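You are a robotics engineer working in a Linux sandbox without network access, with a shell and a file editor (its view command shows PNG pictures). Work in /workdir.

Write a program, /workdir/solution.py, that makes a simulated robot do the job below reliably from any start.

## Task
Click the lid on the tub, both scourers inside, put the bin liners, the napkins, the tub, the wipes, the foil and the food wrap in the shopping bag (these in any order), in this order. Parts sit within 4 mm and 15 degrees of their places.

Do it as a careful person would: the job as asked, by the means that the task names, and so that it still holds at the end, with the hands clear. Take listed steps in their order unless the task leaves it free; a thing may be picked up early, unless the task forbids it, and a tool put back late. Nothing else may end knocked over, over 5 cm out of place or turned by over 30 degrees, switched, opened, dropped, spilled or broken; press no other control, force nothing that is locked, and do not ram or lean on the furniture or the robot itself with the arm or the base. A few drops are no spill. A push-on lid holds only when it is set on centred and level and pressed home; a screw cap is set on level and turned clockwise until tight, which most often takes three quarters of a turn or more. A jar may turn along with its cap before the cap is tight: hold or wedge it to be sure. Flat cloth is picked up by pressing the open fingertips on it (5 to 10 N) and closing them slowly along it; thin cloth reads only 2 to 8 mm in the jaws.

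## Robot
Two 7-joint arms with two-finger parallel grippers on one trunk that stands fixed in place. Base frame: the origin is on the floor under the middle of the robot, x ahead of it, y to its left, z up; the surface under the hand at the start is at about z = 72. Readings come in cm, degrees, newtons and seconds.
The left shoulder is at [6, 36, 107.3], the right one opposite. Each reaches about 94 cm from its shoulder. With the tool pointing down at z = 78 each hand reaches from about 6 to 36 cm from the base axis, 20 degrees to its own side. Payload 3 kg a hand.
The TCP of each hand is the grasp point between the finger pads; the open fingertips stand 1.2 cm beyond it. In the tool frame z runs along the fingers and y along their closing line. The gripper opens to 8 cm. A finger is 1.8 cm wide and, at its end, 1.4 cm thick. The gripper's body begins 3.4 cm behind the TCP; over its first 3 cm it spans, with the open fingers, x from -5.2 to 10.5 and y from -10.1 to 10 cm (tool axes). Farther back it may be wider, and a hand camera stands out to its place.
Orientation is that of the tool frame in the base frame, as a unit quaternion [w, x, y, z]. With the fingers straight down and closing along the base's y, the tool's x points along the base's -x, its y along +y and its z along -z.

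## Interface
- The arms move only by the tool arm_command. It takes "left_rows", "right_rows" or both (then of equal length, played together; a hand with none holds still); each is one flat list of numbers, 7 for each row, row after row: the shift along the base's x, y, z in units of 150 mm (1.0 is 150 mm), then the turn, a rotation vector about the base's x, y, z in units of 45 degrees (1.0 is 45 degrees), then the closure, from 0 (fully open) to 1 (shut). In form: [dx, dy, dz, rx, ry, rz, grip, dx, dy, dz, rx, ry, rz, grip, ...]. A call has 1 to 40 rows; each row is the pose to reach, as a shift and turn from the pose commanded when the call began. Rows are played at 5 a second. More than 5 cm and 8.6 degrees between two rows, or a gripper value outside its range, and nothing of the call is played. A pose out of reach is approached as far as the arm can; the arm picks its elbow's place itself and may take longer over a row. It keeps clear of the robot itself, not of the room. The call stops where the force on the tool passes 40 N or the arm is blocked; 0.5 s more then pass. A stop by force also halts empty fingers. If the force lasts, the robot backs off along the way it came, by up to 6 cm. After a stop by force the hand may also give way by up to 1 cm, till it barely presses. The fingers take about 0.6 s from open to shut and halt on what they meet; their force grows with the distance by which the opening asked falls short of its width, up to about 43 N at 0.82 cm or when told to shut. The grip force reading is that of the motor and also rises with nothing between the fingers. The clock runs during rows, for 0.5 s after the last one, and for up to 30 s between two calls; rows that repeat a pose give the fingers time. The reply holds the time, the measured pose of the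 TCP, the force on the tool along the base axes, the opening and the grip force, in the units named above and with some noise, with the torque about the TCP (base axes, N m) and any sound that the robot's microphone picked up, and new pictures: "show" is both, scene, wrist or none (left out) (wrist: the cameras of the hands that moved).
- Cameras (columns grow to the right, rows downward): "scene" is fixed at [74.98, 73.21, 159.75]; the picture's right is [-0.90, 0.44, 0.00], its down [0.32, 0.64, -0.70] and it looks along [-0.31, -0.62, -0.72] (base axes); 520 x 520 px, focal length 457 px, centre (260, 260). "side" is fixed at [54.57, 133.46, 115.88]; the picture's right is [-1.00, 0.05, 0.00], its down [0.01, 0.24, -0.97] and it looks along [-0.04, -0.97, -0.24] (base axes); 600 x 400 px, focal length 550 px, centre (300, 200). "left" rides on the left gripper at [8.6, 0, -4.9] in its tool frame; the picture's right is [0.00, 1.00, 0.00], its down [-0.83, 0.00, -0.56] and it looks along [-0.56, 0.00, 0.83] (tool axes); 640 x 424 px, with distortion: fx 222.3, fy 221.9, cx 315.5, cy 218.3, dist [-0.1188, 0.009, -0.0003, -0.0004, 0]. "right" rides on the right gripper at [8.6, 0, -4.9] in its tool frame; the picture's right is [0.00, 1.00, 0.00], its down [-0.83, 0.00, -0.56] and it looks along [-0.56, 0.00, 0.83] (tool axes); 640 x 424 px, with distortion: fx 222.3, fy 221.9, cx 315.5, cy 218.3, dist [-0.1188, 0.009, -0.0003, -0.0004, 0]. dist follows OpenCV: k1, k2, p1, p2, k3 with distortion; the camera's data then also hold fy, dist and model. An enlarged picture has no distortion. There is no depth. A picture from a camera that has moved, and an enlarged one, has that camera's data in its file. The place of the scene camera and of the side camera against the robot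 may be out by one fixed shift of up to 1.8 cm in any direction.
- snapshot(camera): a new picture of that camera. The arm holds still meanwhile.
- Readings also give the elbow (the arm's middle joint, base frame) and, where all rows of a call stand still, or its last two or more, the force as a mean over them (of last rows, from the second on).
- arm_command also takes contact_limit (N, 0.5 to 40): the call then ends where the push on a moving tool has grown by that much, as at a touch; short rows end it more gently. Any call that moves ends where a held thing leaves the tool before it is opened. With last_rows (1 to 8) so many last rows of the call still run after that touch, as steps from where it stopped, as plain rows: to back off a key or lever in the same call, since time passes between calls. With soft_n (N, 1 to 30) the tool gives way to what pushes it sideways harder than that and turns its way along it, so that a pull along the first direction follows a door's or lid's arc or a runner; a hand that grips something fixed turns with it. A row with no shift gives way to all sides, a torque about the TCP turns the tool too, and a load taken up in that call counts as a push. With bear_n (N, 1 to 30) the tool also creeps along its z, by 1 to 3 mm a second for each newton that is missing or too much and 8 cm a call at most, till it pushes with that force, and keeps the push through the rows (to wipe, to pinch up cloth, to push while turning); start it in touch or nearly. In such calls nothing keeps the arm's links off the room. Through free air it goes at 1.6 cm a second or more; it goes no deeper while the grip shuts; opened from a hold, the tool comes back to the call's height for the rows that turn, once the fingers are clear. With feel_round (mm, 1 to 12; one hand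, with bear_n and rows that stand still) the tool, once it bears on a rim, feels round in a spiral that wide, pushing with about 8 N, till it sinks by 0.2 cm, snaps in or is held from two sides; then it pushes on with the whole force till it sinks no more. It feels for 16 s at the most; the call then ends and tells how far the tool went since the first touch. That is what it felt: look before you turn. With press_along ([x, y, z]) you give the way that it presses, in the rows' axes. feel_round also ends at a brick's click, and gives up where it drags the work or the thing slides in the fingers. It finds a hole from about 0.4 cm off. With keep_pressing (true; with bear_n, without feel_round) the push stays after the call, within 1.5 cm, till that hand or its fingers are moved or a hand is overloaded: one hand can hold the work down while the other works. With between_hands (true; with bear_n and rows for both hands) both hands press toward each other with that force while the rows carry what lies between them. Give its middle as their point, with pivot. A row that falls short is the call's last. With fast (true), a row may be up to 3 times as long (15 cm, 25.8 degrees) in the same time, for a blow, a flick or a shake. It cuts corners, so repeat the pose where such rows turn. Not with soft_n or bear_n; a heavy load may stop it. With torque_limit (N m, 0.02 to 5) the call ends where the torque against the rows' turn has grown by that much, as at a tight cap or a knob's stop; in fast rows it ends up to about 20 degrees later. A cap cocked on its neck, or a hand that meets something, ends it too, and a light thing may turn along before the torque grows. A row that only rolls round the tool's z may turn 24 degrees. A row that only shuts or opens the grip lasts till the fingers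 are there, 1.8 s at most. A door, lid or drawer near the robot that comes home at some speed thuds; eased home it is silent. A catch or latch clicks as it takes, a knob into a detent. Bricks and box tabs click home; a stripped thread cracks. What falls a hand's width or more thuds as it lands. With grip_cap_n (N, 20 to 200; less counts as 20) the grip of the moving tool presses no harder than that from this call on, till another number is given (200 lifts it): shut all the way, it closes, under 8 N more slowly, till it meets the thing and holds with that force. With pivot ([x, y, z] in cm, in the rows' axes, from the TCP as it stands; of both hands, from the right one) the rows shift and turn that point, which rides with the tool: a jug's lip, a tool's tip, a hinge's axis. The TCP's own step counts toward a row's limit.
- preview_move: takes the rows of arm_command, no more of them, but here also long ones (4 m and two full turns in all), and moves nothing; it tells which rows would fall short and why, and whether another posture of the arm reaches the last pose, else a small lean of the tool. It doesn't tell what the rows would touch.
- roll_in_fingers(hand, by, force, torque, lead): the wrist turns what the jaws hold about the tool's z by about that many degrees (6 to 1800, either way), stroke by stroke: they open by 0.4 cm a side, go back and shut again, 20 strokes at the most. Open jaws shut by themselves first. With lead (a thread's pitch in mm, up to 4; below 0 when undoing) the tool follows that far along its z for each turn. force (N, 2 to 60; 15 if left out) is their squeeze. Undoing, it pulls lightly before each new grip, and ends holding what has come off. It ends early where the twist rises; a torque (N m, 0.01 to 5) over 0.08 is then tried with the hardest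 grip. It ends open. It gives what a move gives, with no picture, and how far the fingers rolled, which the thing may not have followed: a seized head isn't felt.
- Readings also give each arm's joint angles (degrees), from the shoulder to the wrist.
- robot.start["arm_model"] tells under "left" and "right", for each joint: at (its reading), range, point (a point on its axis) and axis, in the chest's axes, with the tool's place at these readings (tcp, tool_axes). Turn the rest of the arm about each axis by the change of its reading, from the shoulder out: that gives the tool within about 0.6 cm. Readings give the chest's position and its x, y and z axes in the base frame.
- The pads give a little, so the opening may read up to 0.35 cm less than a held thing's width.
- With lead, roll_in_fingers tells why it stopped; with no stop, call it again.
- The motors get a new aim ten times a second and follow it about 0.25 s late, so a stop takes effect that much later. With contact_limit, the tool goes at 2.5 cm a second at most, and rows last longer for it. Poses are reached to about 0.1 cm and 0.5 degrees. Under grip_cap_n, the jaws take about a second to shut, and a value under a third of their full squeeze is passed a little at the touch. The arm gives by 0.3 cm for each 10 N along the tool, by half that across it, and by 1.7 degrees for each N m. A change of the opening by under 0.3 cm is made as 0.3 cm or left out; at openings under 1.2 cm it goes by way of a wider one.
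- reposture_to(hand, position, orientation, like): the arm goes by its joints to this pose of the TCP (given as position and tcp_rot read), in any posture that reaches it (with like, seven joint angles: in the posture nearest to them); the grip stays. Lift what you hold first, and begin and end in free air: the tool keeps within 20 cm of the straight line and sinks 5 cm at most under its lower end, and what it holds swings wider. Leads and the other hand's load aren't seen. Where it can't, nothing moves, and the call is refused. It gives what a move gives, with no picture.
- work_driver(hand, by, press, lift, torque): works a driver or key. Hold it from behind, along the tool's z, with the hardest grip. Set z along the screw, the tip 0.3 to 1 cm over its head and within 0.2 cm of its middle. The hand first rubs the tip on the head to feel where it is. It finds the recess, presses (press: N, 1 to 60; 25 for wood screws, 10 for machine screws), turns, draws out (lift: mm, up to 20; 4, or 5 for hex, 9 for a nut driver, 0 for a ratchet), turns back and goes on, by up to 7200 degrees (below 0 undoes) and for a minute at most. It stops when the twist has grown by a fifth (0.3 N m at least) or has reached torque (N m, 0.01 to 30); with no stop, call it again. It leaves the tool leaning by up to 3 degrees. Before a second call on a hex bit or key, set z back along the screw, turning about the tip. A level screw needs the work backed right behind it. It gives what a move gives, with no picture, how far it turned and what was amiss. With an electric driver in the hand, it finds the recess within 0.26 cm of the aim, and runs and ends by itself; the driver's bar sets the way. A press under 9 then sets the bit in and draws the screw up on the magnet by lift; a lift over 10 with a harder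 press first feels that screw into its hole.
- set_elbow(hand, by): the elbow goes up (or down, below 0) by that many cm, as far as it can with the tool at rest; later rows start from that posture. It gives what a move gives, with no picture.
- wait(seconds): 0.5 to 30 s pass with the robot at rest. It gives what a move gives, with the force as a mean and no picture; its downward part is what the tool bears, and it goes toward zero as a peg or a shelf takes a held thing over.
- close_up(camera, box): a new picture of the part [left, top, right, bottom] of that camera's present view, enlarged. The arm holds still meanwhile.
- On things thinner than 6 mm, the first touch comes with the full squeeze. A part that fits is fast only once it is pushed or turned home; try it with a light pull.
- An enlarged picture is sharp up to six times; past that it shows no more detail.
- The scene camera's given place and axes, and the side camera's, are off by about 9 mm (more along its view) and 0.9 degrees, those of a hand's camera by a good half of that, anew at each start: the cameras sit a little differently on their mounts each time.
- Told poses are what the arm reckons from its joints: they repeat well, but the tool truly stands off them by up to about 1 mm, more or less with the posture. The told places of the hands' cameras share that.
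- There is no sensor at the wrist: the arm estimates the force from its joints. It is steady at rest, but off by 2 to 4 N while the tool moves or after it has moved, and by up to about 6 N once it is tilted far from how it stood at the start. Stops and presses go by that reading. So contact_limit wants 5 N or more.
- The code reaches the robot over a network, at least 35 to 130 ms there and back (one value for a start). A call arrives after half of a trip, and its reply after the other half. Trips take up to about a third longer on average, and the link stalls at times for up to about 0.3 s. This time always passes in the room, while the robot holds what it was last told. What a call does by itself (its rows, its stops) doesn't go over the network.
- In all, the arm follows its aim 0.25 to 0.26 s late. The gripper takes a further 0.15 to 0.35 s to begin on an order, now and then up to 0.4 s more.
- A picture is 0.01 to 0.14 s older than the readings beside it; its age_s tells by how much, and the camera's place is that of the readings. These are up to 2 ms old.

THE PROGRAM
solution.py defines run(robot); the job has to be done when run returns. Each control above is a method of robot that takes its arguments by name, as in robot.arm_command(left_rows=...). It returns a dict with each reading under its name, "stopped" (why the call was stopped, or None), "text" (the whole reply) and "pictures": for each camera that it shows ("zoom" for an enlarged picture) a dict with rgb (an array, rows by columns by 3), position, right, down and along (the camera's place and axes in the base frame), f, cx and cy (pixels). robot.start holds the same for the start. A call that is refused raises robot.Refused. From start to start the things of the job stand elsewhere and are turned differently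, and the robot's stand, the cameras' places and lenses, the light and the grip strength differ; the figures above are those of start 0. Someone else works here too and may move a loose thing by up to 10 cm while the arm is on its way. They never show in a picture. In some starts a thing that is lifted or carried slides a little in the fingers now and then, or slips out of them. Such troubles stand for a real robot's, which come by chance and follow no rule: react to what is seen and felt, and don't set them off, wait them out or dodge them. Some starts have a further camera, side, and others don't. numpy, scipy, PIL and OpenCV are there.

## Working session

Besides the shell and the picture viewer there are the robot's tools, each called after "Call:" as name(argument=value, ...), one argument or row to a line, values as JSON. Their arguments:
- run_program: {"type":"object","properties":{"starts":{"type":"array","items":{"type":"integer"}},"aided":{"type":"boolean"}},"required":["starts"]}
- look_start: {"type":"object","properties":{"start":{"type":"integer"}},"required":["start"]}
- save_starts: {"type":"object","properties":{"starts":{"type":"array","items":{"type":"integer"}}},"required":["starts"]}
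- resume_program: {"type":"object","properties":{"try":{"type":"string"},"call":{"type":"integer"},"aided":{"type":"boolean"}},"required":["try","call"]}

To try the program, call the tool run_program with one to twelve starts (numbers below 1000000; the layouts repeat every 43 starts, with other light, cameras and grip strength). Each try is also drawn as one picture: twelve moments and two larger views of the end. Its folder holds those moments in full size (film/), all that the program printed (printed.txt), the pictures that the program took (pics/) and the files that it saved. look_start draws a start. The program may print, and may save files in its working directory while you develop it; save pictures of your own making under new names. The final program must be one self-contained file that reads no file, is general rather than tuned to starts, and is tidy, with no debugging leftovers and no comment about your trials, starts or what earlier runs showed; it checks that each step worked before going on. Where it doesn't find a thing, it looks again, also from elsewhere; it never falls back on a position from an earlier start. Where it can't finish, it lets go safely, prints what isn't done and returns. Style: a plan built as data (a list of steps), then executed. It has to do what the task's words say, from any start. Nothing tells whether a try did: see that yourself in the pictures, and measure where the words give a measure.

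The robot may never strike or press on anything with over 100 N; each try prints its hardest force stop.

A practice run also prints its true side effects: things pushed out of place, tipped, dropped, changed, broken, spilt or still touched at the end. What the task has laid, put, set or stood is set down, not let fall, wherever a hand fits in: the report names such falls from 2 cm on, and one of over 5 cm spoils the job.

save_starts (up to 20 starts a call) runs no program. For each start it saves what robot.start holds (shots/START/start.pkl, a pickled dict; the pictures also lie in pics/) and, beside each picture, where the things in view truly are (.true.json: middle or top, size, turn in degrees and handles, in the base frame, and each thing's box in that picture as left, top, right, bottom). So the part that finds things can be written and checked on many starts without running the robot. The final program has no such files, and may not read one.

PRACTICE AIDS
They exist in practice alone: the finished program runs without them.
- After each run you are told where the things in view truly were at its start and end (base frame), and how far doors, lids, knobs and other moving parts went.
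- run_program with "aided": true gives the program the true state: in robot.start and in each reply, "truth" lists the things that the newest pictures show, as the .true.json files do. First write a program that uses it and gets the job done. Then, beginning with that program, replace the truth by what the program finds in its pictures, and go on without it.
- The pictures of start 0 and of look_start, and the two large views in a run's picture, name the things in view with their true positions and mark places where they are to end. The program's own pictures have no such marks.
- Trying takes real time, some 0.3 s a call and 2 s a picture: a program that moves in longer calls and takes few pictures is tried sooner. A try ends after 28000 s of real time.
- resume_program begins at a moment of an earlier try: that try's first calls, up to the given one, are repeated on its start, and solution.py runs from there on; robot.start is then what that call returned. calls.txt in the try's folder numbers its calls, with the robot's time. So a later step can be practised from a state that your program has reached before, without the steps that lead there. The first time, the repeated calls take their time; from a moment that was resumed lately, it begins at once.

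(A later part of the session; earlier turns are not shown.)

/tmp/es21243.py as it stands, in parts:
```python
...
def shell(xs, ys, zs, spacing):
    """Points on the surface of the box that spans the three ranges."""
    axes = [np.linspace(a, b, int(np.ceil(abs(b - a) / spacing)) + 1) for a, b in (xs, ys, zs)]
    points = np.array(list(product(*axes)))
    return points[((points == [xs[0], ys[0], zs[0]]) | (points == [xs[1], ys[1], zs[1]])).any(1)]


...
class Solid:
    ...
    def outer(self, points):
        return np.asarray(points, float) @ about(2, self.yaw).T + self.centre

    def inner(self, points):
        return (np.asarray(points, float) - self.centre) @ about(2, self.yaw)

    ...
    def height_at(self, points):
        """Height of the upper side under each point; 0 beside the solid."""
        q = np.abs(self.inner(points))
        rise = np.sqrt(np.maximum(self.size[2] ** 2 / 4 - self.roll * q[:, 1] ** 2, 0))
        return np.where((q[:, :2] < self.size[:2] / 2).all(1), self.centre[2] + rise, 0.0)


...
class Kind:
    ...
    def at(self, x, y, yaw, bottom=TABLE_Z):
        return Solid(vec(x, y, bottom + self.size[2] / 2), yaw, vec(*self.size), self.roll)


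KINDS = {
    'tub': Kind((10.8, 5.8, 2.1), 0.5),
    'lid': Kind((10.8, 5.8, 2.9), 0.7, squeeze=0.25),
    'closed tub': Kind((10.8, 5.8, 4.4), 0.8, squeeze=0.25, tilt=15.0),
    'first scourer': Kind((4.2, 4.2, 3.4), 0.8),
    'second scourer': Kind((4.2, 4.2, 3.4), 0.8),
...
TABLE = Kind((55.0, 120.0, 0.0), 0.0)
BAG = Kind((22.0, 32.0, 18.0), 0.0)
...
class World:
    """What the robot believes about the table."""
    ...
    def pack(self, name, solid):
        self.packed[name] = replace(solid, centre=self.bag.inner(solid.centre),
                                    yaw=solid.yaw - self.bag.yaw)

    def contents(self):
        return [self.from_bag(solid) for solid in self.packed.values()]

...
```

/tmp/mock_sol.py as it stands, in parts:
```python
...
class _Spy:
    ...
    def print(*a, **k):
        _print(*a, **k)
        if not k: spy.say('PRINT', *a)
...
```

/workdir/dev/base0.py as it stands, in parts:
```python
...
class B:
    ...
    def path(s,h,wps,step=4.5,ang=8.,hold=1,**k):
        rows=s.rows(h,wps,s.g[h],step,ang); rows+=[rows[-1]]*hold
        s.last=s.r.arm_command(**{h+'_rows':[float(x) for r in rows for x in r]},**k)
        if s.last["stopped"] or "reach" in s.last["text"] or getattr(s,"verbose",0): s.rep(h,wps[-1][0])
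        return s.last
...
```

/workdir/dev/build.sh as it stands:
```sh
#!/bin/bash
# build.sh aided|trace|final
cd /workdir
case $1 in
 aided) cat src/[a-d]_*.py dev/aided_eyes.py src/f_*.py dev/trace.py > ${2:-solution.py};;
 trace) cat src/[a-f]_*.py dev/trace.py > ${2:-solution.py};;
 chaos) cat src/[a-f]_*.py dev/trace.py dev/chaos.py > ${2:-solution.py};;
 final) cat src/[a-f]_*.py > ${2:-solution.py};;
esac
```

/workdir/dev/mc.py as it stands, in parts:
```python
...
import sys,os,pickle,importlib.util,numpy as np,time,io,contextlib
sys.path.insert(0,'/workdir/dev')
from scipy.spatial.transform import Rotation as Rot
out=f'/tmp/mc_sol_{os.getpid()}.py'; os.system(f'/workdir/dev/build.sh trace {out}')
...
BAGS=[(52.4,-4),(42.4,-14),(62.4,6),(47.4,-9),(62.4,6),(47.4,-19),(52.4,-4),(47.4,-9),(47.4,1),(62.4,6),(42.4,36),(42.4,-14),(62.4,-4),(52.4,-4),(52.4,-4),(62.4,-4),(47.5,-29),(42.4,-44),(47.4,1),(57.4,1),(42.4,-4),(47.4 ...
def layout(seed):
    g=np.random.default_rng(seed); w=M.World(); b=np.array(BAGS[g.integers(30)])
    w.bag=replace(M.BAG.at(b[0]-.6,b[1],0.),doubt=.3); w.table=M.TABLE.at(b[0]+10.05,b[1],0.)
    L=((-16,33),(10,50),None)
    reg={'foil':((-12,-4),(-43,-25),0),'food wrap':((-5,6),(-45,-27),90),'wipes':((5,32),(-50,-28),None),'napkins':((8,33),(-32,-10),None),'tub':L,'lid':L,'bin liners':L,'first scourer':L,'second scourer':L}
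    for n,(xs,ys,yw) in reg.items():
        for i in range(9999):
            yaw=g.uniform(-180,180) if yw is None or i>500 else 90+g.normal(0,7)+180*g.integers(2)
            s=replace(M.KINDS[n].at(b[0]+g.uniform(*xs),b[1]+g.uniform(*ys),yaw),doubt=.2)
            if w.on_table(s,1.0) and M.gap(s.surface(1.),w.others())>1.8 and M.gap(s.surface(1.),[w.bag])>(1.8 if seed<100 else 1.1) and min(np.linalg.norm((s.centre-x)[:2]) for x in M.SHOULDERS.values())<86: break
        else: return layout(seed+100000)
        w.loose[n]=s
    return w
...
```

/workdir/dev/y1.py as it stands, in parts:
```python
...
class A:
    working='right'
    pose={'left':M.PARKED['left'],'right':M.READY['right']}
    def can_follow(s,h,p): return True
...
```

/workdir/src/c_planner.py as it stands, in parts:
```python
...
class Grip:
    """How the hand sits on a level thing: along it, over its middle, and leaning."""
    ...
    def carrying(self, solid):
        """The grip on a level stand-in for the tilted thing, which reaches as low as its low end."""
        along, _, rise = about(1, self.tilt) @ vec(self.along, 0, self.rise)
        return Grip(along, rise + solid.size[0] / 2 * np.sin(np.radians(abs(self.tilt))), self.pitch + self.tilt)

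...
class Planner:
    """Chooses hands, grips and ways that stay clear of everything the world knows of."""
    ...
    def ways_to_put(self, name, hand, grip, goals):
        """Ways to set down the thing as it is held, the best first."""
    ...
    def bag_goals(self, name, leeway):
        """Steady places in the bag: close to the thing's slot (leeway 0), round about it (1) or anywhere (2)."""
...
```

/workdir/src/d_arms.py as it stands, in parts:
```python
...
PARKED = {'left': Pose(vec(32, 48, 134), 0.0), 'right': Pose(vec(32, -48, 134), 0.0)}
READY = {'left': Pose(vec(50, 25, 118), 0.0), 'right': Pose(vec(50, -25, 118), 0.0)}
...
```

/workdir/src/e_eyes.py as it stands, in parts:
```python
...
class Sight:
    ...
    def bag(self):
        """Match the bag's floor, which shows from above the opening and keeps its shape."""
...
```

```bash
cd /workdir && export OMP_NUM_THREADS=1 && sed -i "s/    working='right'/    working='right'\n    class robot:\n        def say(*a): pass/" dev/y1.py && python3 dev/y1.py
```

```text
leeway 0 13 0.0
    [ 4.1  2.6 -2.4] 0.0 0.0
    [ 4.1  2.6 -2.4] -7.0 0.84
    [ 3.3  2.6 -2.4] 0.0 0.96
    [ 4.1  3.4 -2.4] 0.0 0.96
    [ 4.9  2.6 -2.4] 0.0 1.01
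    [ 3.3  3.4 -2.4] 0.0 1.36
  take ('right', np.float64(13.8), Grip(along=3.0, rise=np.float64(0.7000000000000002), pitch=15, tilt=0.0), Pose(at=array([ 60.39073058, -61.89269215,  74.8       ]), yaw=np.float64(-93.99999999999996), pitch=15, roll=0)) 0.6
  put [ 4.1  3.4 -2.4] -7.0 5.025436524990792
      Grip(along=0, rise=0.7, pitch=0, tilt=0.0) (array([ 4.1,  3.4, -2.4]), 0.0, np.float64(3.1), 0)
      Grip(along=0, rise=0.7, pitch=15, tilt=0.0) (array([ 3.3,  3.4, -2.4]), 0.0, np.float64(5.2), 0)
      Grip(along=0, rise=0.7, pitch=-15, tilt=0.0) (array([ 4.1,  3.4, -2.4]), 0.0, np.float64(3.2), 0)
      Grip(along=0, rise=0.7, pitch=28, tilt=0.0) None
leeway 1 45 0.1
    [ 4.1  2.6 -2.4] 0.0 0.0
    [ 4.1  2.6 -2.4] -7.0 0.84
    [ 3.3  2.6 -2.4] 0.0 0.96
    [ 4.1  3.4 -2.4] 0.0 0.96
    [ 4.9  2.6 -2.4] 0.0 1.01
    [ 3.3  3.4 -2.4] 0.0 1.36
  take ('right', np.float64(12.3), Grip(along=3.0, rise=np.float64(0.7000000000000002), pitch=15, tilt=0.0), Pose(at=array([ 60.39073058, -61.89269215,  74.8       ]), yaw=np.float64(-93.99999999999996), pitch=15, roll=0)) 0.8
  put [ 4.1  4.2 -2.4] 0.0 3.562418274123599
      Grip(along=0, rise=0.7, pitch=0, tilt=0.0) (array([ 4.1,  4.2, -2.4]), 0.0, np.float64(2.1), 0)
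      Grip(along=0, rise=0.7, pitch=15, tilt=0.0) (array([ 3.3,  3.4, -2.4]), 0.0, np.float64(5.2), 0)
      Grip(along=0, rise=0.7, pitch=-15, tilt=0.0) (array([ 4.1,  4.2, -2.4]), 0.0, np.float64(2.3), 0)
      Grip(along=0, rise=0.7, pitch=28, tilt=0.0) None
leeway 2 60 0.3
    [ 4.5  3.  -2.4] 0.0 0.68
    [ 3.   3.  -2.4] 0.0 1.4
    [ 4.5  3.  -2.4] 165.0 2.48
    [ 1.5  6.  -2.4] 45.0 3.0
    [ 3.   3.  -2.4] 165.0 3.0
    [ 3.   6.  -2.4] 30.0 3.0
  take ('right', np.float64(11.8), Grip(along=3.0, rise=np.float64(0.7000000000000002), pitch=34, tilt=0.0), Pose(at=array([ 60.39073058, -61.89269215,  74.8       ]), yaw=np.float64(-94.00000000000006), pitch=34, roll=0)) 1.1
  put [-4.5  7.5 -1.4] 150.0 9.099616760325466
      Grip(along=0, rise=0.7, pitch=0, tilt=0.0) (array([ 3. ,  4.5, -2.4]), 15.0, np.float64(4.8), 15)
      Grip(along=0, rise=0.7, pitch=15, tilt=0.0) None
      Grip(along=0, rise=0.7, pitch=-15, tilt=0.0) (array([ 1.5,  6. , -2.4]), 45.0, np.float64(3.8), 45)
      Grip(along=0, rise=0.7, pitch=28, tilt=0.0) None
2.7 right Grip(along=3.0, rise=np.float64(0.7000000000000002), pitch=34, tilt=0.0) -94
2.9 right Grip(along=3.0, rise=np.float64(0.7000000000000002), pitch=40, tilt=0.0) -94
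3.3 right Grip(along=3.0, rise=np.float64(0.7000000000000002), pitch=50, tilt=0.0) -94
3.5 right Grip(along=-3.0, rise=np.float64(0.7000000000000002), pitch=-28, tilt=0.0) 86
3.5 right Grip(along=3.0, rise=np.float64(0.7000000000000002), pitch=28, tilt=0.0) -94
8.8 right Grip(along=-3.0, rise=np.float64(0.7000000000000002), pitch=-15, tilt=0.0) 86
8.8 right Grip(along=3.0, rise=np.float64(0.7000000000000002), pitch=15, tilt=0.0) -94
10.3 right Grip(along=1.2, rise=np.float64(0.7000000000000002), pitch=40, tilt=0.0) -94
```

```bash
cd /workdir && grep -n "rested_in_bag\|packed\|\.fins\|\.tilt" src/*.py | cut -c1-170; sed -n '/^class Eyes/,$p' src/e_eyes.py
```

```text
src/b_world.py:66:    packed: dict = field(default_factory=dict)      # things put in the bag, in the bag's frame
src/b_world.py:93:        return [name for name in KINDS if name not in (*merged, *self.seated, *self.packed)]
src/b_world.py:107:        self.packed[name] = replace(solid, centre=self.bag.inner(solid.centre),
src/b_world.py:111:        return [self.from_bag(solid) for solid in self.packed.values()]
src/b_world.py:150:    def rested_in_bag(self, solid, unevenness):
src/b_world.py:154:        for name, other in zip(self.packed, self.contents()):
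src/b_world.py:155:            on_fin = np.abs(other.inner(under)[:, 0]) > other.size[0] / 2 - KINDS[name].fins
src/c_planner.py:15:        along, _, rise = about(1, self.tilt) @ vec(self.along, 0, self.rise)
src/c_planner.py:16:        return Grip(along, rise + solid.size[0] / 2 * np.sin(np.radians(abs(self.tilt))), self.pitch + self.tilt)
src/c_planner.py:137:            near = replace(end.raised(3.6), pitch=end.pitch + (load[0].tilt if load else 0.0))
src/c_planner.py:238:        styles = [(0.0, 0, kind.tilt), (0.0, 0, -kind.tilt)] if kind.tilt else list(product(shifts, pitches, (0.0,)))
src/c_planner.py:239:        twists = [(0, 0)] if exact or is_round or is_fallen or kind.tilt else ASKEW
src/c_planner.py:247:                cost = 0.04 * abs(pitch) + 0.03 * abs(roll) + (0.3 + 0.75 * kind.fins) * abs(shift) + 0.15 * askew
src/c_planner.py:303:            there, margin = self.world.rested_in_bag(there, 1.8 if KINDS[name].tilt else 0.35)
src/e_eyes.py:260:        solids += [world.from_bag(solid) for name, solid in world.packed.items() if name not in ignored]
src/e_eyes.py:445:        for name in list(world.packed):
src/e_eyes.py:446:            self.update_packed(sight, name)
src/e_eyes.py:481:        others = [world.from_bag(solid) for other, solid in world.packed.items() if other != name]
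src/e_eyes.py:538:    def update_packed(self, sight, name):
src/e_eyes.py:540:        known = world.from_bag(world.packed[name])
src/f_job.py:90:            world.pack(name, world.rested_in_bag(replace(world.loose.pop(name), doubt=UNCHECKED), 1.0)[0])
src/f_job.py:183:        self.lower(way, -0.1 if KINDS[name].tilt else 0.6 if way.goal.in_bag else 0.1)
src/f_job.py:415:        if not self.look_into_bag(lambda: self.world.packed[name].doubt < UNCHECKED):
src/f_job.py:419:        return name in self.world.packed
class Eyes:
    """Keeps the world up to date from the hand cameras' pictures."""

    def __init__(self, robot, world, arms):
        self.robot, self.world, self.arms = robot, world, arms
        self.mountings = {hand: [] for hand in SHOULDERS}

    def calibrate(self, hand, picture):
        """Find how the camera sits on its mount from where the open finger pads show."""
        view = View(picture, self.arms.pose[hand])

        def place(mounting):
            back, axes = camera_roll(-mounting[3]), view.pose.axes
            return axes @ back, view.pose.at + axes @ (CAMERA_AT - back @ (CAMERA_AT + mounting[:3]))

        def fit(guess, rounds):
            return match(view, PADS, place, guess, (0.7, 0.7, 1.0, 1.2), lambda points: True, rounds)

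        rough = sorted((fit((0.8 * x, 0.8 * y, 1.3 * z, 0), 2) for x, y, z in product((-1, 0, 1), repeat=3)),
                       key=lambda found: -found.merit)
        found = best_of(fit(found.values, 5) for found in rough[:3])
        if found.score > 0.72:
            self.mountings[hand].append(found.values)

    def look(self, hand, load=None, picture=None):
        """The sight from that hand's camera."""
        opening = self.arms.width(hand)
        picture = picture or self.robot.snapshot(camera=hand)['pictures'][hand]
        if opening > MAX_OPENING - 0.1 and len(self.mountings[hand]) < 5:
            self.calibrate(hand, picture)
        view = View(picture, self.arms.pose[hand], np.median(self.mountings[hand] or [np.zeros(4)], axis=0))
        return Sight(view, self.world, opening, load)

    def has_moved(self, hand, name):
        known = self.world.loose[name]
        found = self.look(hand).track(name, known)
        return found.merit < POOR_MATCH or found.is_sure and np.linalg.norm(found.solid.centre - known.centre) > 0.9

    def sees_lid_in_hand(self, hand):
        """Whether the lid's label shows between the fingers."""
        view = self.look(hand).view
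        label = shell((-1.5, 1.5), (-1.0, 1.0), (-0.75, -0.75), 0.25) @ view.pose.axes.T + view.pose.at
        return view.sample('amber', view.project(label)[None]).mean() > 0.2

    def observe(self, hand, load=None, picture=None):
        """Learn from a picture of that hand's camera; returns where the camera was."""
        world, sight = self.world, self.look(hand, load, picture)
        if world.table is None:
            found = sight.table()
            world.table = found.solid if found.merit > GOOD_MATCH else None
        if world.table:
            self.update_bag(sight)
        if world.bag:
            self.update_things(sight, load and load.name)
        return sight.view.eye

    def update_bag(self, sight):
        world, found = self.world, sight.bag()
        if found.is_sure:
            world.bag = found.merged(world.bag)
        if world.bag and world.drooping is None:
            world.drooping = sight.drooping_handles()

    def update_things(self, sight, held):
        world = self.world
        if world.is_lost('lid') and 'tub' in world.loose and len(world.seated) == len(SCOURERS):
            self.check_for_lid_on_tub(sight)
        names = [name for name in world.unbagged() if name != held]
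        for name in sorted(names, key=lambda name: -KINDS[name].size[0]):
            if name not in SCOURERS:
                self.update_loose(sight, name)
        if world.is_lost('closed tub'):
            self.check_for_bare_tub(sight)
        self.update_scourers(sight, [name for name in SCOURERS if name != held])
        for name, solid in list(world.loose.items()):
            if world.knows(name) and solid.bottom < TABLE_Z + 0.1 and not self.has_room(name, solid, solid.proof):
                world.lose(name, solid)
        for name in list(world.packed):
            self.update_packed(sight, name)

    def has_room(self, name, solid, proof):
        """Whether the thing could lie there. One thing can pass for part of another, so the
        better proof counts; scourers, which print resembles, give way to all else."""
        world, axis = self.world, solid.outer(np.outer((-0.5, 0, 0.5), (solid.size[0] - solid.size[1], 0, 0)))
        rivals = [other for other in world.others(name, *SCOURERS * (name not in SCOURERS))
                  if other.doubt < LOST and (name in SCOURERS or other.proof >= proof)]
        return (world.on_table(solid, -2.0) and all(other.distance(axis).min() > 0.8 for other in rivals)
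                and (world.bag.distance(axis).min() > 0.8 or proof >= STRONG_MATCH and world.is_on_wall(solid)))

    def search_table(self, sight, name):
        def is_on_tub(solid):
            return world.loose['tub'].distance(solid.centre) < 2.0 and all(
                world.pocket(end).distance(solid.centre) > 1.0 for end in world.seated.values())

        def has_room(solid):
            return self.has_room(name, solid, min(solid.proof, STRONG_MATCH))

        world = self.world
        found = sight.search(name, TABLE_Z, has_room)
        if name in SCOURERS and world.knows('tub') and not world.knows(name) and not found.is_sure:
            found = sight.search(name, world.loose['tub'].top - 0.5, is_on_tub)
        if world.is_lost(name) and found.merit < STRONG_MATCH:
            found = best_of([found] + [sight.search(name, TABLE_Z, has_room, on_wall=True, overturned=overturned)
                                       for overturned in ways_up(name)])
        return found

    def search_bag(self, sight, name):
        def has_room(solid):
            return world.is_in_bag(solid) and gap(solid.centre[None], others) > 0.5

        world = self.world
        if world.bag.distance(sight.view.eye * [1, 1, 0] + TABLE_Z * UP) > 2:
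            return Match()
        others = [world.from_bag(solid) for other, solid in world.packed.items() if other != name]
        layers = [TABLE_Z + BAG_FLOOR, *{round(solid.top): solid.top for solid in others}.values()]
        return best_of(sight.search(name, bottom, has_room, overturned=overturned)
                       for bottom, overturned in product(layers, ways_up(name)))

    def update_loose(self, sight, name):
        world = self.world
        known = world.loose[name] if world.knows(name) else None
        found = sight.track(name, known) if known else Match()
        unproven = not known or known.proof < STRONG_MATCH
        if found.merit < STRONG_MATCH and (unproven or np.linalg.norm(sight.view.eye - known.centre) < 60):
            elsewhere = self.search_table(sight, name)
            if elsewhere.is_sure and elsewhere.merit > found.merit + 0.05 and (
                    not known or elsewhere.merit > known.proof + 0.1
                    or np.linalg.norm(elsewhere.solid.centre - known.centre) < 12):
                found = elsewhere
        if found.is_sure:
            world.loose[name] = found.merged(known, KINDS[name].period)
        elif known and found.merit < POOR_MATCH and sight.would_show(name, known):
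            world.loose[name] = replace(known, doubt=LOST)
        elif world.is_lost(name):
            found = self.search_bag(sight, name)
            if found.is_sure and found.seen > 0.85:
                world.loose[name] = found.solid

    def check_for_lid_on_tub(self, sight):
        tub = self.world.loose['tub']
        if sight.track('closed tub', KINDS['closed tub'].at(*tub.centre[:2], tub.yaw)).is_sure:
            self.world.cover()

    def check_for_bare_tub(self, sight):
        found = self.search_table(sight, 'tub')
        if found.is_sure and found.merit > STRONG_MATCH:
            self.world.uncover()
            self.world.loose['tub'] = found.solid
            self.update_loose(sight, 'lid')

    def update_scourers(self, sight, names):
        """Note which pockets of the open tub are filled, and follow the scourers that are in none."""
        world = self.world
        for end in (1, -1) if world.knows('tub') else ():
            pocket = world.pocket(end)
            found = sight.track(SCOURERS[0], pocket, 1.2)
            doubt, off = found.solid.doubt, np.linalg.norm(found.solid.centre - pocket.centre)
            sitter = next((name for name in world.seated if world.seated[name] == end), None)
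            missing = [name for name in names if name in world.loose
                       and (not world.knows(name) or pocket.distance(world.loose[name].centre) < 0)]
            if sitter and doubt < 0.25 and (found.merit < 0.47 or found.merit > 0.7 and off > 1.0):
                del world.seated[sitter]
                world.lose(sitter, pocket)
            elif missing and not sitter and doubt < 0.3 and found.merit > 0.5 and off < 0.4 + 2 * doubt:
                del world.loose[missing[0]]
                world.seated[missing[0]] = end
        for name in names:
            if name not in world.seated:
                self.update_loose(sight, name)

    def update_packed(self, sight, name):
        world = self.world
        known = world.from_bag(world.packed[name])
        found = sight.track(name, known, 2.0)
        if not found.is_sure and known.doubt >= UNCHECKED:
            found = self.search_bag(sight, name)
        if found.is_sure:
            world.pack(name, found.merged(known))
```

```bash
cd /workdir && export OMP_NUM_THREADS=1 && cat > dev/y2.py <<'E'
# packing Monte Carlo: y2.py first last scale
import sys; sys.path.insert(0,'/workdir/dev')
import mc, numpy as np, time, cv2
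from dataclasses import replace
from scipy.spatial import ConvexHull
M=mc.M
class A:
    working='right'
    class robot:
        def say(*a): pass
    pose={'left':M.PARKED['left'],'right':M.READY['right']}
    def can_follow(s,h,p): return True
def judge(w,solid):
    loc=solid.size*M.shell((-.5,.5),(-.5,.5),(0.,0.),.06); under=solid.outer(loc); h=np.full(len(under),72.3)
    for n,o in zip(w.packed,w.contents()):
        fin=np.abs(o.inner(under)[:,0])>o.size[0]/2-M.KINDS[n].fins
        h=np.maximum(h,o.height_at(under)-.6*o.size[2]*fin)
    f=ConvexHull(np.vstack([np.c_[loc[:,:2],h],[0,0,0]])).equations; f=f[f[:,2]>.05]; P=-f[:,[0,1,3]]/f[:,2:3]; p=P[P[:,2].argmin()]
    b=h>loc[:,:2]@p[:2]+p[2]-.35
    return np.degrees(np.arctan(np.hypot(*p[:2]))), cv2.pointPolygonTest(cv2.convexHull(loc[b,:2].astype('f')),(0,0),True), h.max()-72.3
sig={'food wrap':(.2,.45,2),'bin liners':(.2,.7,2),'foil':(.25,.25,2),'wipes':(.3,.25,3),'napkins':(.3,.25,2),'closed tub':(0,0,0)}
sc=float(sys.argv[3]); bad=0; t=time.time(); N=0
for seed in range(int(sys.argv[1]),int(sys.argv[2])):
    g=np.random.default_rng(seed); b=mc.BAGS[g.integers(30)]
    w=M.World(); w.bag=replace(M.BAG.at(b[0]-.6,b[1],0.),doubt=.3); w.table=M.TABLE.at(b[0]+10.05,b[1],0.); P=M.Planner(w,A()); out=[]; flag=False
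    for n in M.SLOTS:
        k=M.KINDS[n]; so=k.at(0,0,0); r=g.random(); nz=g.normal(size=3)*sig[n]*sc; pt=g.choice([15,-15,28]); al=g.choice([0,1.2,-1.2])
        grips=[M.Grip(0,k.size[2]/2-k.depth,s*k.tilt).__class__(0.,k.size[2]/2-k.depth,s*k.tilt,-s*k.tilt).carrying(so) for s in (1,-1)] if k.tilt else [M.Grip(0.,k.size[2]/2-k.depth,0.)]
        if k.tilt: grips=[M.Grip(0.,k.size[2]/2-k.depth,0.,s*k.tilt).carrying(so) for s in (1,-1)]
        hands=['right'] if n in('food wrap','foil','wipes','napkins') else ['left','right']
        way=None
        for lee in (0,1,2):
            goals=P.bag_goals(n,lee)
            if r<.3 and not k.tilt:
                way=next(P.ways_to_put(n,hands[0],M.Grip(al,grips[0].rise,pt),goals),None)
                if way and way.cost<5: break
            ws=[x for x in (next(P.ways_to_put(n,h,gr,goals),None) for h in hands for gr in grips) if x]
            way=min(ws,key=lambda x:x.cost) if ws else None
            if way: break
        if not way: out.append(f'{n[:4]} NONE'); flag=True; continue
        s=way.goal.solid; s=replace(s,centre=s.outer([nz[0],nz[1],0]),yaw=s.yaw+nz[2])
        sl,mg,h=judge(w,s); q=w.bag.inner(way.goal.solid.centre)
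        odd=sl>16 or mg<.5 or (lee>1); flag|=odd
        out.append(f"{n[:4]}({q[0]:.1f},{q[1]:.1f},{way.goal.solid.yaw:.0f})"+(f' L{lee}' if lee else '')+(f' h{h:.1f} s{sl:.0f} m{mg:.1f}' if h>.1 else '')+'!'*odd)
        w.pack(n,s)
    bad+=flag; N+=1
    if flag or len(sys.argv)>4: print(seed,*out,sep='  ')
print('odd',bad,'of',N,'cpu',round(time.time()-t))
E
python3 dev/y2.py 0 150 1.0 | cut -c1-230
```

```text
Traceback (most recent call last):
  File "/workdir/dev/y2.py", line 44, in <module>
    out.append(f"{n[:4]}({q[0]:.1f},{q[1]:.1f},{way.goal.solid.yaw:.0f})"+(f' L{lee}' if lee else '')+(f' h{h:.1f} s{sl:.0f} m{mg:.1f}' if h>.1 else '')+'!'*odd)
                                                                                                                                                         ~~~^~~~
TypeError: can't multiply sequence by non-int of type 'numpy.bool'
```

```bash
cd /workdir && export OMP_NUM_THREADS=1 && sed -i "s/odd=sl>16 or mg<.5 or (lee>1);/odd=bool(sl>16 or mg<.5 or lee>1);/" dev/y2.py && python3 dev/y2.py 0 150 1.0 | cut -c1-230
```

```text
0  food(-0.3,-6.1,39)  bin (-2.0,7.2,44)  foil(0.0,-1.6,63) L1 h4.2 s26 m2.1!  wipe(0.8,-3.9,170) h8.5 s0 m0.1!  napk(3.3,3.4,0) h8.5 s0 m2.0  clos(3.0,-4.5,0) h11.8 s0 m2.1
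1  food(0.5,-6.1,46)  bin (-2.0,7.2,44)  foil(-1.5,0.0,45) L2!  wipe(1.6,-4.7,163) h4.2 s0 m1.8  napk(4.9,2.6,0) h4.2 s0 m2.6  clos(1.2,-1.0,45) h8.4 s7 m2.3
4  food(-0.3,-6.1,39)  bin (-2.0,7.2,44)  foil(-0.8,-1.6,56) L1 h4.2 s4 m1.3  wipe(-1.6,-2.3,149) h8.4 s0 m1.1  napk(4.1,4.2,0) h8.4 s0 m1.4  clos(2.0,-3.4,24) h11.7 s0 m0.4!
5  food(0.5,-6.1,46)  bin (-2.0,7.2,44)  foil(0.0,0.8,63) L1 h4.5 s29 m0.4!  wipe(-1.6,-2.3,170) h8.4 s0 m1.4  napk(1.7,5.0,7) h8.4 s0 m2.0  clos(0.4,-3.4,24) h11.7 s0 m2.1
6  food(0.5,-6.1,46)  bin (-2.0,7.2,44)  foil(0.0,0.0,63) L1 h4.2 s15 m0.5!  wipe(0.0,-3.9,163) h8.4 s0 m0.7  napk(3.3,3.4,0) h8.4 s0 m0.7  clos(-1.5,-4.5,0) h11.7 s0 m1.9
12  food(-0.3,-6.1,39)  bin (-2.0,7.2,44)  foil(0.0,0.0,63) L1 h4.2 s3 m0.9  wipe(0.0,-3.9,163) h8.5 s0 m0.4!  napk(3.3,3.4,0) h8.5 s0 m0.9  clos(1.5,-4.5,0) h11.8 s0 m2.5
13  food(0.5,-6.1,46)  bin (-2.0,7.2,44)  foil(0.0,-0.8,63) L1 h4.8 s4 m0.8  wipe(0.0,-3.9,170) h8.7 s51 m0.4!  napk(3.3,3.4,0) h8.7 s0 m0.4!  clos(-1.5,-4.5,0) h12.0 s0 m2.2
19  food(0.5,-6.1,46)  bin (-2.0,7.2,44)  foil(0.0,-3.0,75) L2 h4.8 s3 m1.8!  wipe(0.8,-4.7,170) h8.6 s0 m0.4!  napk(3.3,3.4,0) h8.6 s0 m0.2!  clos(3.0,-4.5,0) h11.9 s0 m2.2
20  food(0.5,-6.1,46)  bin (-2.0,7.2,44)  foil(0.0,-1.6,63) L1 h4.2 s31 m1.8!  wipe(0.8,-3.9,170) h8.4 s0 m0.6  napk(4.1,3.4,0) h8.4 s0 m1.4  clos(-1.5,-3.0,0) h11.7 s0 m1.9
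24  food(0.5,-6.1,46)  bin (-2.0,7.2,44)  foil(0.0,-1.6,63) L1 h4.4 s2 m1.1  wipe(0.0,-3.9,163) h8.6 s0 m0.4!  napk(3.3,3.4,0) h8.6 s0 m1.0  clos(1.5,-4.5,0) h11.9 s0 m2.8
26  food(-0.3,-6.1,39)  bin (-2.0,7.2,44)  foil(0.0,1.6,63) L1 h4.2 s31 m0.3!  wipe(-1.6,-2.3,170) h8.4 s0 m1.1  napk(2.5,5.0,-7) h8.4 s0 m1.7  clos(0.4,-2.6,24) h11.7 s0 m2.4
27  food(0.5,-6.1,46)  bin (-2.0,7.2,44)  foil(0.0,-1.6,63) L1 h4.5 s2 m1.1  wipe(0.8,-3.9,170) h8.4 s0 m0.4!  napk(3.3,3.4,0) h8.4 s0 m1.1  clos(0.0,-4.5,0) h11.7 s0 m2.2
28  food(0.5,-6.1,46)  bin (-2.0,7.2,44)  foil(0.0,0.0,63) L1 h4.3 s2 m0.7  wipe(0.8,-3.9,170) h8.4 s47 m0.2!  napk(3.3,3.4,0) h8.4 s0 m0.4!  clos(-1.5,-4.5,0) h11.7 s0 m2.2
29  food(-0.3,-6.1,39)  bin (-2.0,7.2,44)  foil(0.0,0.0,63) L1 h4.2 s23 m1.5!  wipe(0.0,-3.9,163) h8.4 s0 m0.7  napk(3.3,3.4,0) h8.4 s0 m0.4!  clos(1.5,-4.5,0) h11.7 s0 m2.7
30  food(0.5,-6.1,46)  bin (-2.0,7.2,44)  foil(0.0,0.0,63) L1 h4.4 s15 m0.6  wipe(0.0,-3.9,170) h8.4 s0 m0.9  napk(3.3,3.4,0) h8.4 s0 m0.4!  clos(1.5,-4.5,0) h11.7 s0 m2.2
34  food(0.5,-6.1,46)  bin (-2.0,7.2,44)  foil(0.0,-0.8,63) L1 h4.2 s29 m1.5!  wipe(0.0,-3.9,163) h8.4 s0 m0.4!  napk(3.3,3.4,0) h8.4 s0 m1.2  clos(1.5,-4.5,0) h11.7 s0 m2.9
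35  food(0.5,-6.1,46)  bin (-2.0,7.2,44)  foil(0.0,-6.0,45) L2 h4.2 s3 m1.1!  wipe(0.8,-4.7,170) h8.4 s0 m1.7  napk(4.9,1.8,0) h8.4 s0 m0.0!  clos(1.5,-6.0,0) h11.7 s0 m2.0
36  food(0.5,-6.1,46)  bin (-2.0,7.2,44)  foil(0.0,-1.6,63) L1 h4.4 s1 m1.7  wipe(0.8,-3.9,170) h8.4 s0 m0.3!  napk(3.3,3.4,0) h8.4 s0 m1.2  clos(3.0,-4.5,0) h11.7 s0 m2.4
37  food(0.5,-6.1,46)  bin (-2.0,7.2,44)  foil(0.0,-6.0,45) L2 h4.2 s3 m1.0!  wipe(0.8,-4.7,170) h8.4 s0 m1.6  napk(0.0,9.0,90) h5.2 s13 m1.2  clos(-1.2,-3.4,24) h11.7 s0 m1.9
39  food(-0.3,-6.1,39)  bin (-2.8,8.0,44)  foil(0.8,1.6,42) h3.3 s9 m0.1!  wipe(0.8,-4.7,170) h4.2 s0 m2.2  napk(4.1,3.4,0) h4.5 s3 m2.8  clos(1.2,-1.0,45) h8.6 s9 m2.7
40  food(0.5,-6.1,46)  bin (-2.0,7.2,44)  foil(0.0,-1.6,63) L1 h4.3 s1 m1.4  wipe(0.8,-3.9,170) h8.6 s0 m0.3!  napk(3.3,3.4,0) h8.6 s0 m1.3  clos(1.5,-3.0,0) h11.9 s0 m2.0
41  food(0.5,-6.1,46)  bin (-2.0,7.2,44)  foil(0.0,-0.8,56) L1 h4.2 s4 m0.9  wipe(0.0,-3.9,163) h8.4 s0 m0.2!  napk(4.1,3.4,0) h8.4 s0 m1.4  clos(0.0,-4.5,0) h11.7 s0 m2.3
50  food(0.5,-6.1,46)  bin (-2.0,7.2,44)  foil(0.0,-0.8,63) L1 h4.0 s29 m0.8!  wipe(0.0,-3.9,163) h8.4 s0 m0.5!  napk(3.3,3.4,0) h8.4 s0 m1.1  clos(1.5,-4.5,0) h11.7 s0 m2.6
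51  food(0.5,-6.1,46)  bin (-2.0,7.2,44)  foil(0.0,-1.6,63) L1 h4.4 s2 m1.4  wipe(0.0,-3.9,163) h8.4 s0 m0.4!  napk(3.3,3.4,0) h8.4 s0 m1.2  clos(1.5,-4.5,0) h11.7 s0 m2.6
54  food(0.5,-6.1,46)  bin (-2.0,7.2,44)  foil(0.0,0.8,63) L1 h4.2 s3 m0.6  wipe(0.0,-3.9,163) h8.4 s0 m0.5!  napk(3.3,3.4,0) h8.4 s0 m0.2!  clos(0.0,-4.5,0) h11.7 s0 m2.0
55  food(-0.3,-6.1,39)  bin (-2.0,7.2,44)  foil(0.0,0.8,63) L1 h4.2 s1 m0.6  wipe(0.0,-3.9,163) h8.4 s0 m0.2!  napk(3.3,3.4,0) h8.4 s0 m0.6  clos(1.5,-4.5,0) h11.7 s0 m2.4
56  food(-0.3,-6.9,39)  bin (-2.0,7.2,44)  foil(0.0,-1.6,63) L1 h4.2 s4 m1.7  wipe(0.8,-3.9,170) h8.7 s0 m0.1!  napk(4.1,3.4,0) h8.7 s0 m1.3  clos(3.0,-4.5,0) h12.0 s0 m2.5
57  food(0.5,-6.1,46)  bin (-2.0,7.2,44)  foil(0.0,0.0,63) L1 h4.2 s3 m0.9  wipe(-1.6,-2.3,149) h8.4 s0 m1.9  napk(3.3,3.4,-7) h11.7 s38 m0.9!  clos(0.0,-3.0,0) h11.7 s0 m2.4
62  food(0.5,-6.1,46)  bin (-2.0,7.2,44)  foil(0.0,-1.6,63) L1 h4.2 s3 m1.2  wipe(0.8,-3.9,170) h8.7 s0 m0.5!  napk(3.3,3.4,0) h8.7 s0 m1.5  clos(-1.5,-4.5,0) h12.0 s0 m2.0
63  food(0.5,-6.1,46)  bin (-2.0,7.2,44)  foil(0.0,-6.0,45) L2 h4.2 s0 m1.1!  wipe(0.8,-4.7,170) h8.4 s0 m1.2  napk NONE  clos(0.4,-1.8,45) h11.7 s0 m0.1!
67  food(-0.3,-6.9,39)  bin (-2.0,7.2,44)  foil(0.0,-1.6,63) L1 h4.2 s26 m1.8!  wipe(0.8,-3.9,170) h8.5 s0 m0.5!  napk(4.1,3.4,0) h8.5 s0 m1.1  clos(3.0,-4.5,0) h11.8 s0 m2.1
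68  food(0.5,-6.1,46)  bin (-2.0,7.2,44)  foil(-0.8,-1.6,56) L1 h4.5 s16 m0.5!  wipe(-1.6,-2.3,149) h8.3 s0 m1.1  napk(4.1,3.4,-7) h8.3 s0 m0.5  clos(-1.5,-3.0,0) h11.6 s0 m2.4
70  food(0.5,-6.1,46)  bin (-2.0,7.2,44)  foil(0.0,-3.0,75) L2 h4.5 s2 m2.1!  wipe(0.8,-3.9,170) h8.7 s0 m1.0  napk(3.3,3.4,0) h8.7 s0 m0.1!  clos(0.0,-4.5,0) h12.0 s0 m2.2
71  food(-0.3,-6.1,39)  bin (-2.0,7.2,44)  foil(0.0,-1.6,63) L1 h4.2 s0 m1.7  wipe(0.8,-3.9,170) h8.4 s0 m0.1!  napk(3.3,3.4,0) h8.4 s0 m1.6  clos(3.0,-4.5,0) h11.7 s0 m2.1
72  food(-0.3,-6.1,46)  bin (-2.0,7.2,44)  foil(0.0,0.0,63) L1 h4.3 s27 m0.3!  wipe(0.0,-3.9,163) h8.4 s0 m0.2!  napk(3.3,3.4,0) h8.4 s0 m0.4!  clos(1.5,-4.5,0) h11.7 s0 m2.6
74  food(0.5,-6.1,46)  bin (-2.0,7.2,44)  foil(0.0,-0.8,63) L1 h4.3 s1 m0.8  wipe(0.0,-3.9,163) h8.4 s0 m0.2!  napk(3.3,3.4,0) h8.4 s0 m0.9  clos(1.5,-4.5,0) h11.7 s0 m2.7
75  food(0.5,-6.9,39)  bin (-2.8,8.0,44)  foil(0.0,1.6,42)  wipe(0.8,-4.7,170) h4.2 s0 m2.2  napk(4.1,3.4,0) h4.2 s0 m0.5!  clos(1.2,-1.0,45) h8.4 s6 m2.6
76  food(0.5,-6.1,46)  bin (-2.0,7.2,44)  foil(0.0,0.8,63) L1 h4.3 s1 m0.5!  wipe(0.0,-3.9,170) h8.4 s0 m0.1!  napk(3.3,3.4,0) h8.4 s0 m0.4!  clos(-1.5,-3.0,0) h11.7 s0 m2.0
77  food(0.5,-6.1,46)  bin (-2.0,7.2,44)  foil(0.0,-1.6,56) L1 h3.7 s26 m0.5!  wipe(0.0,-3.9,163) h8.3 s0 m0.3!  napk(4.1,3.4,0) h8.3 s0 m1.5  clos(1.5,-4.5,0) h11.6 s0 m2.7
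80  food(-0.3,-6.1,46)  bin (-2.0,7.2,44)  foil(0.0,0.8,63) L1 h4.4 s22 m0.4!  wipe(0.0,-3.9,170) h8.5 s0 m0.2!  napk(3.3,3.4,0) h8.5 s44 m0.4!  clos(0.0,-3.0,0) h11.8 s0 m2.2
85  food(-0.3,-6.1,39)  bin (-2.0,7.2,44)  foil(0.0,-1.6,63) L1 h4.5 s2 m1.1  wipe(0.0,-3.9,163) h8.5 s0 m0.3!  napk(3.3,3.4,0) h8.5 s0 m1.1  clos(1.5,-4.5,0) h11.8 s0 m2.2
86  food(-0.3,-6.1,39)  bin (-2.0,7.2,44)  foil(0.0,-0.8,63) L1 h4.2 s25 m1.8!  wipe(0.0,-3.9,163) h8.4 s0 m0.2!  napk(3.3,3.4,0) h8.4 s0 m1.6  clos(1.5,-4.5,0) h11.7 s0 m2.7
87  food(-0.3,-6.1,39)  bin (-2.0,7.2,44)  foil(0.0,1.6,63) L1 h4.5 s41 m0.2!  wipe(-1.6,-2.3,184) h8.4 s0 m0.8  napk(1.7,5.0,-21) h9.7 s11 m1.7  clos(-1.2,-3.4,59) h11.7 s0 m2.0
88  food(0.5,-6.1,46)  bin (-2.0,7.2,44)  foil(0.0,-6.0,45) L2 h4.2 s12 m1.1!  wipe(0.8,-4.7,170) h8.4 s0 m1.9  napk(4.9,2.6,0) h8.4 s0 m0.3!  clos(-1.5,-4.5,0) h11.7 s0 m2.2
89  food(-0.3,-6.1,39)  bin (-2.0,7.2,44)  foil(0.0,0.0,63) L1 h4.2 s3 m0.9  wipe(0.0,-3.9,170) h8.4 s45 m0.3!  napk(3.3,3.4,0) h8.4 s0 m1.0  clos(1.5,-4.5,0) h11.7 s0 m2.5
90  food(0.5,-6.1,46)  bin (-2.0,7.2,44)  foil(0.0,0.8,63) L1 h4.7 s30 m0.3!  wipe(-1.6,-2.3,149) h8.7 s0 m1.8  napk(2.5,5.0,-7) h8.7 s0 m1.4  clos(-1.2,-3.4,24) h12.0 s0 m2.3
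94  food(0.5,-6.1,46)  bin (-2.0,7.2,44)  foil(0.0,-1.6,63) L1 h4.2 s2 m1.6  wipe(0.8,-3.9,170) h8.4 s0 m0.4!  napk(3.3,3.4,0) h8.4 s0 m1.4  clos(3.0,-4.5,0) h11.7 s0 m2.1
95  food(0.5,-6.1,46)  bin (-2.0,7.2,44)  foil(0.0,0.0,63) L1 h4.2 s26 m0.9!  wipe(-1.6,-2.3,149) h8.4 s0 m1.9  napk(4.1,3.4,-7) h8.4 s0 m0.2!  clos(-1.5,-3.0,0) h11.7 s0 m2.6
98  food(0.5,-6.1,39)  bin (-2.0,7.2,44)  foil(0.0,-6.0,45) L2 h4.2 s3 m1.1!  wipe(0.8,-4.7,170) h8.4 s0 m1.2  napk NONE  clos(0.4,-1.8,45) h11.7 s0 m0.2!
99  food(-0.3,-6.1,39)  bin (-2.0,7.2,44)  foil(0.0,-1.6,63) L1 h4.5 s2 m1.4  wipe(0.8,-3.9,170) h8.4 s0 m0.2!  napk(3.3,3.4,0) h8.4 s0 m1.1  clos(3.0,-4.5,0) h11.7 s0 m2.1
100  food(0.5,-6.1,46)  bin (-2.0,7.2,44)  foil(0.0,0.8,63) L1 h4.3 s43 m0.3!  wipe(-1.6,-2.3,163) h8.5 s0 m1.1  napk(1.7,5.0,0) h8.5 s0 m1.8  clos(0.4,-3.4,24) h11.8 s0 m2.1
102  food(0.5,-6.1,46)  bin (-2.0,7.2,44)  foil(0.0,-0.8,56) L1 h4.2 s7 m0.5!  wipe(0.0,-3.9,170) h8.4 s0 m0.1!  napk(4.1,3.4,0) h8.4 s0 m1.7  clos(-1.5,-4.5,0) h11.7 s0 m2.4
107  food(0.5,-6.1,46)  bin (-2.0,7.2,44)  foil(0.0,-1.6,63) L1 h4.2 s32 m2.1!  wipe(0.8,-3.9,170) h8.4 s0 m0.1!  napk(4.1,3.4,0) h8.4 s0 m1.4  clos(3.0,-4.5,0) h11.7 s0 m2.2
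108  food(0.5,-6.1,46)  bin (-2.0,7.2,44)  foil(-1.5,0.0,45) L2!  wipe(0.8,-4.7,170) h4.2 s0 m2.3  napk(4.1,3.4,7) h4.8 s4 m1.9  clos(1.2,-1.0,45) h8.7 s9 m2.4
109  food(0.5,-6.1,46)  bin (-2.0,7.2,44)  foil(0.0,-0.8,63) L1 h4.2 s27 m1.0!  wipe(0.0,-3.9,163) h8.5 s0 m0.8  napk(3.3,3.4,0) h8.5 s0 m1.7  clos(0.0,-3.0,0) h11.8 s0 m1.9
112  food(0.5,-6.1,46)  bin (-2.0,7.2,44)  foil(0.0,-0.8,63) L1 h4.2 s26 m1.6!  wipe(0.0,-3.9,163) h8.4 s0 m1.0  napk(3.3,3.4,0) h8.4 s0 m1.0  clos(1.5,-4.5,0) h11.7 s0 m2.3
114  food(0.5,-6.1,46)  bin (-2.0,7.2,44)  foil(0.0,-0.8,63) L1 h4.2 s2 m1.1  wipe(0.0,-3.9,163) h8.7 s0 m0.3!  napk(3.3,3.4,0) h8.7 s0 m0.8  clos(-1.5,-4.5,0) h12.0 s0 m2.1
115  food(-0.3,-6.1,39)  bin (-2.0,7.2,44)  foil(0.0,-1.6,63) L1 h4.2 s5 m2.1  wipe(0.8,-3.9,170) h8.4 s0 m0.1!  napk(3.3,3.4,0) h8.4 s0 m1.5  clos(3.0,-4.5,0) h11.7 s0 m2.2
117  food(-0.3,-6.9,39)  bin (-2.0,7.2,44)  foil(0.0,-1.6,63) L1 h4.2 s2 m1.7  wipe(0.8,-3.9,170) h8.4 s44 m0.3!  napk(3.3,4.2,0) L1 h8.4 s0 m2.0  clos(3.0,-3.0,0) h11.7 s0 m2.2
119  food(0.5,-6.1,46)  bin (-2.0,7.2,44)  foil(0.0,0.0,63) L1 h4.2 s26 m1.0!  wipe(0.0,-3.9,163) h8.4 s0 m0.1!  napk(3.3,3.4,0) h8.4 s0 m0.9  clos(0.0,-4.5,0) h11.7 s0 m2.1
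122  food(-0.3,-6.9,39)  bin (-2.0,7.2,44)  foil(0.0,-1.6,63) L1 h4.2 s25 m1.8!  wipe(0.8,-3.9,170) h8.4 s0 m0.8  napk(4.1,5.0,0) L1 h8.4 s0 m1.8  clos(2.8,-3.4,24) h11.7 s0 m2.0
123  food(-0.3,-6.1,46)  bin (-2.0,7.2,44)  foil(0.0,-0.8,63) L1 h4.7 s3 m1.5  wipe(0.8,-3.9,170) h8.7 s0 m0.0!  napk(3.3,3.4,0) h8.7 s0 m0.7  clos(0.0,-4.5,0) h12.0 s0 m2.1
125  food(0.5,-6.1,46)  bin (-2.0,7.2,44)  foil(0.0,-1.6,63) L1 h4.3 s1 m1.1  wipe(0.8,-3.9,170) h8.7 s0 m0.2!  napk(3.3,3.4,0) h8.7 s0 m1.3  clos(-1.5,-4.5,0) h12.0 s0 m2.0
126  food(0.5,-6.1,46)  bin (-2.0,7.2,44)  foil(0.0,-0.8,63) h4.3 s1 m1.4  wipe(0.0,-3.9,170) h8.7 s0 m0.1!  napk(3.3,3.4,0) h8.7 s0 m1.2  clos(0.0,-4.5,0) h12.0 s0 m1.9
128  food(-0.3,-6.1,39)  bin (-2.0,7.2,44)  foil(0.0,-0.8,63) L1 h4.2 s27 m2.0!  wipe(0.0,-3.9,163) h8.4 s0 m1.0  napk(3.3,3.4,0) h8.4 s0 m1.4  clos(1.5,-4.5,0) h11.7 s0 m2.4
129  food(0.5,-6.1,46)  bin (-2.0,7.2,44)  foil(0.0,-1.6,63) L1 h4.4 s1 m1.4  wipe(0.8,-3.9,170) h8.4 s49 m0.7!  napk(3.3,3.4,0) h8.4 s0 m1.3  clos(1.5,-3.0,0) h11.7 s0 m2.0
131  food(0.5,-6.1,46)  bin (-2.0,7.2,44)  foil(0.0,-0.8,63) L1 h4.8 s4 m1.1  wipe(0.8,-3.9,170) h8.4 s48 m0.9!  napk(3.3,3.4,0) h8.4 s0 m0.4!  clos(0.0,-4.5,0) h11.7 s0 m2.7
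132  food(-0.3,-6.1,39)  bin (-2.0,7.2,44)  foil(0.0,-1.6,63) L1 h4.2 s28 m2.0!  wipe(0.8,-3.9,170) h8.5 s0 m0.8  napk(4.1,3.4,0) h8.5 s0 m1.1  clos(1.5,-4.5,0) h11.8 s0 m2.0
134  food(0.5,-6.1,46)  bin (-2.0,7.2,44)  foil(0.0,-1.6,63) L1 h4.3 s0 m1.1  wipe(0.8,-3.9,170) h8.4 s49 m0.5!  napk(3.3,3.4,0) h8.4 s0 m0.8  clos(3.0,-4.5,0) h11.7 s0 m2.4
136  food(0.5,-6.9,39)  bin (-2.0,7.2,44)  foil(0.0,0.0,63) L1 h4.2 s18 m0.4!  wipe(-1.6,-2.3,149) h8.4 s0 m1.9  napk(3.3,4.2,0) h11.7 s32 m0.7!  clos(-1.2,-3.4,24) h11.7 s0 m2.2
139  food(0.5,-6.1,46)  bin (-2.0,7.2,44)  foil(0.0,-0.8,56) L1 h4.5 s38 m0.3!  wipe(-1.6,-2.3,149) h8.3 s0 m1.1  napk(4.1,3.4,-7) h8.3 s0 m0.7  clos(-1.5,-3.0,0) h11.6 s0 m2.7
140  food(-0.3,-6.1,39)  bin (-2.0,7.2,44)  foil(0.0,0.0,56) L1 h4.7 s3 m1.2  wipe(0.0,-3.9,170) h8.4 s0 m0.1!  napk(3.3,3.4,0) h8.4 s0 m0.7  clos(1.5,-4.5,0) h11.7 s0 m2.6
143  food(0.5,-6.1,46)  bin (-2.0,7.2,44)  foil(0.0,-1.6,63) L1 h4.2 s29 m1.9!  wipe(0.8,-3.9,170) h8.6 s0 m0.2!  napk(4.1,3.4,0) h8.6 s0 m1.1  clos(0.0,-3.0,0) h11.9 s0 m2.1
146  food(0.5,-6.1,46)  bin (-2.0,7.2,44)  foil(0.0,-1.6,63) L1 h4.3 s1 m1.1  wipe(0.8,-3.9,170) h8.5 s50 m0.3!  napk(3.3,3.4,0) h8.5 s0 m1.8  clos(0.0,-4.5,0) h11.8 s0 m2.0
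147  food(0.5,-6.1,46)  bin (-2.0,7.2,44)  foil(0.0,-1.6,63) L1 h4.2 s6 m1.3  wipe(0.8,-3.9,170) h8.4 s0 m0.4!  napk(3.3,3.4,0) h8.4 s0 m2.0  clos(1.5,-4.5,0) h11.7 s0 m2.6
odd 75 of 150 cpu 179
```

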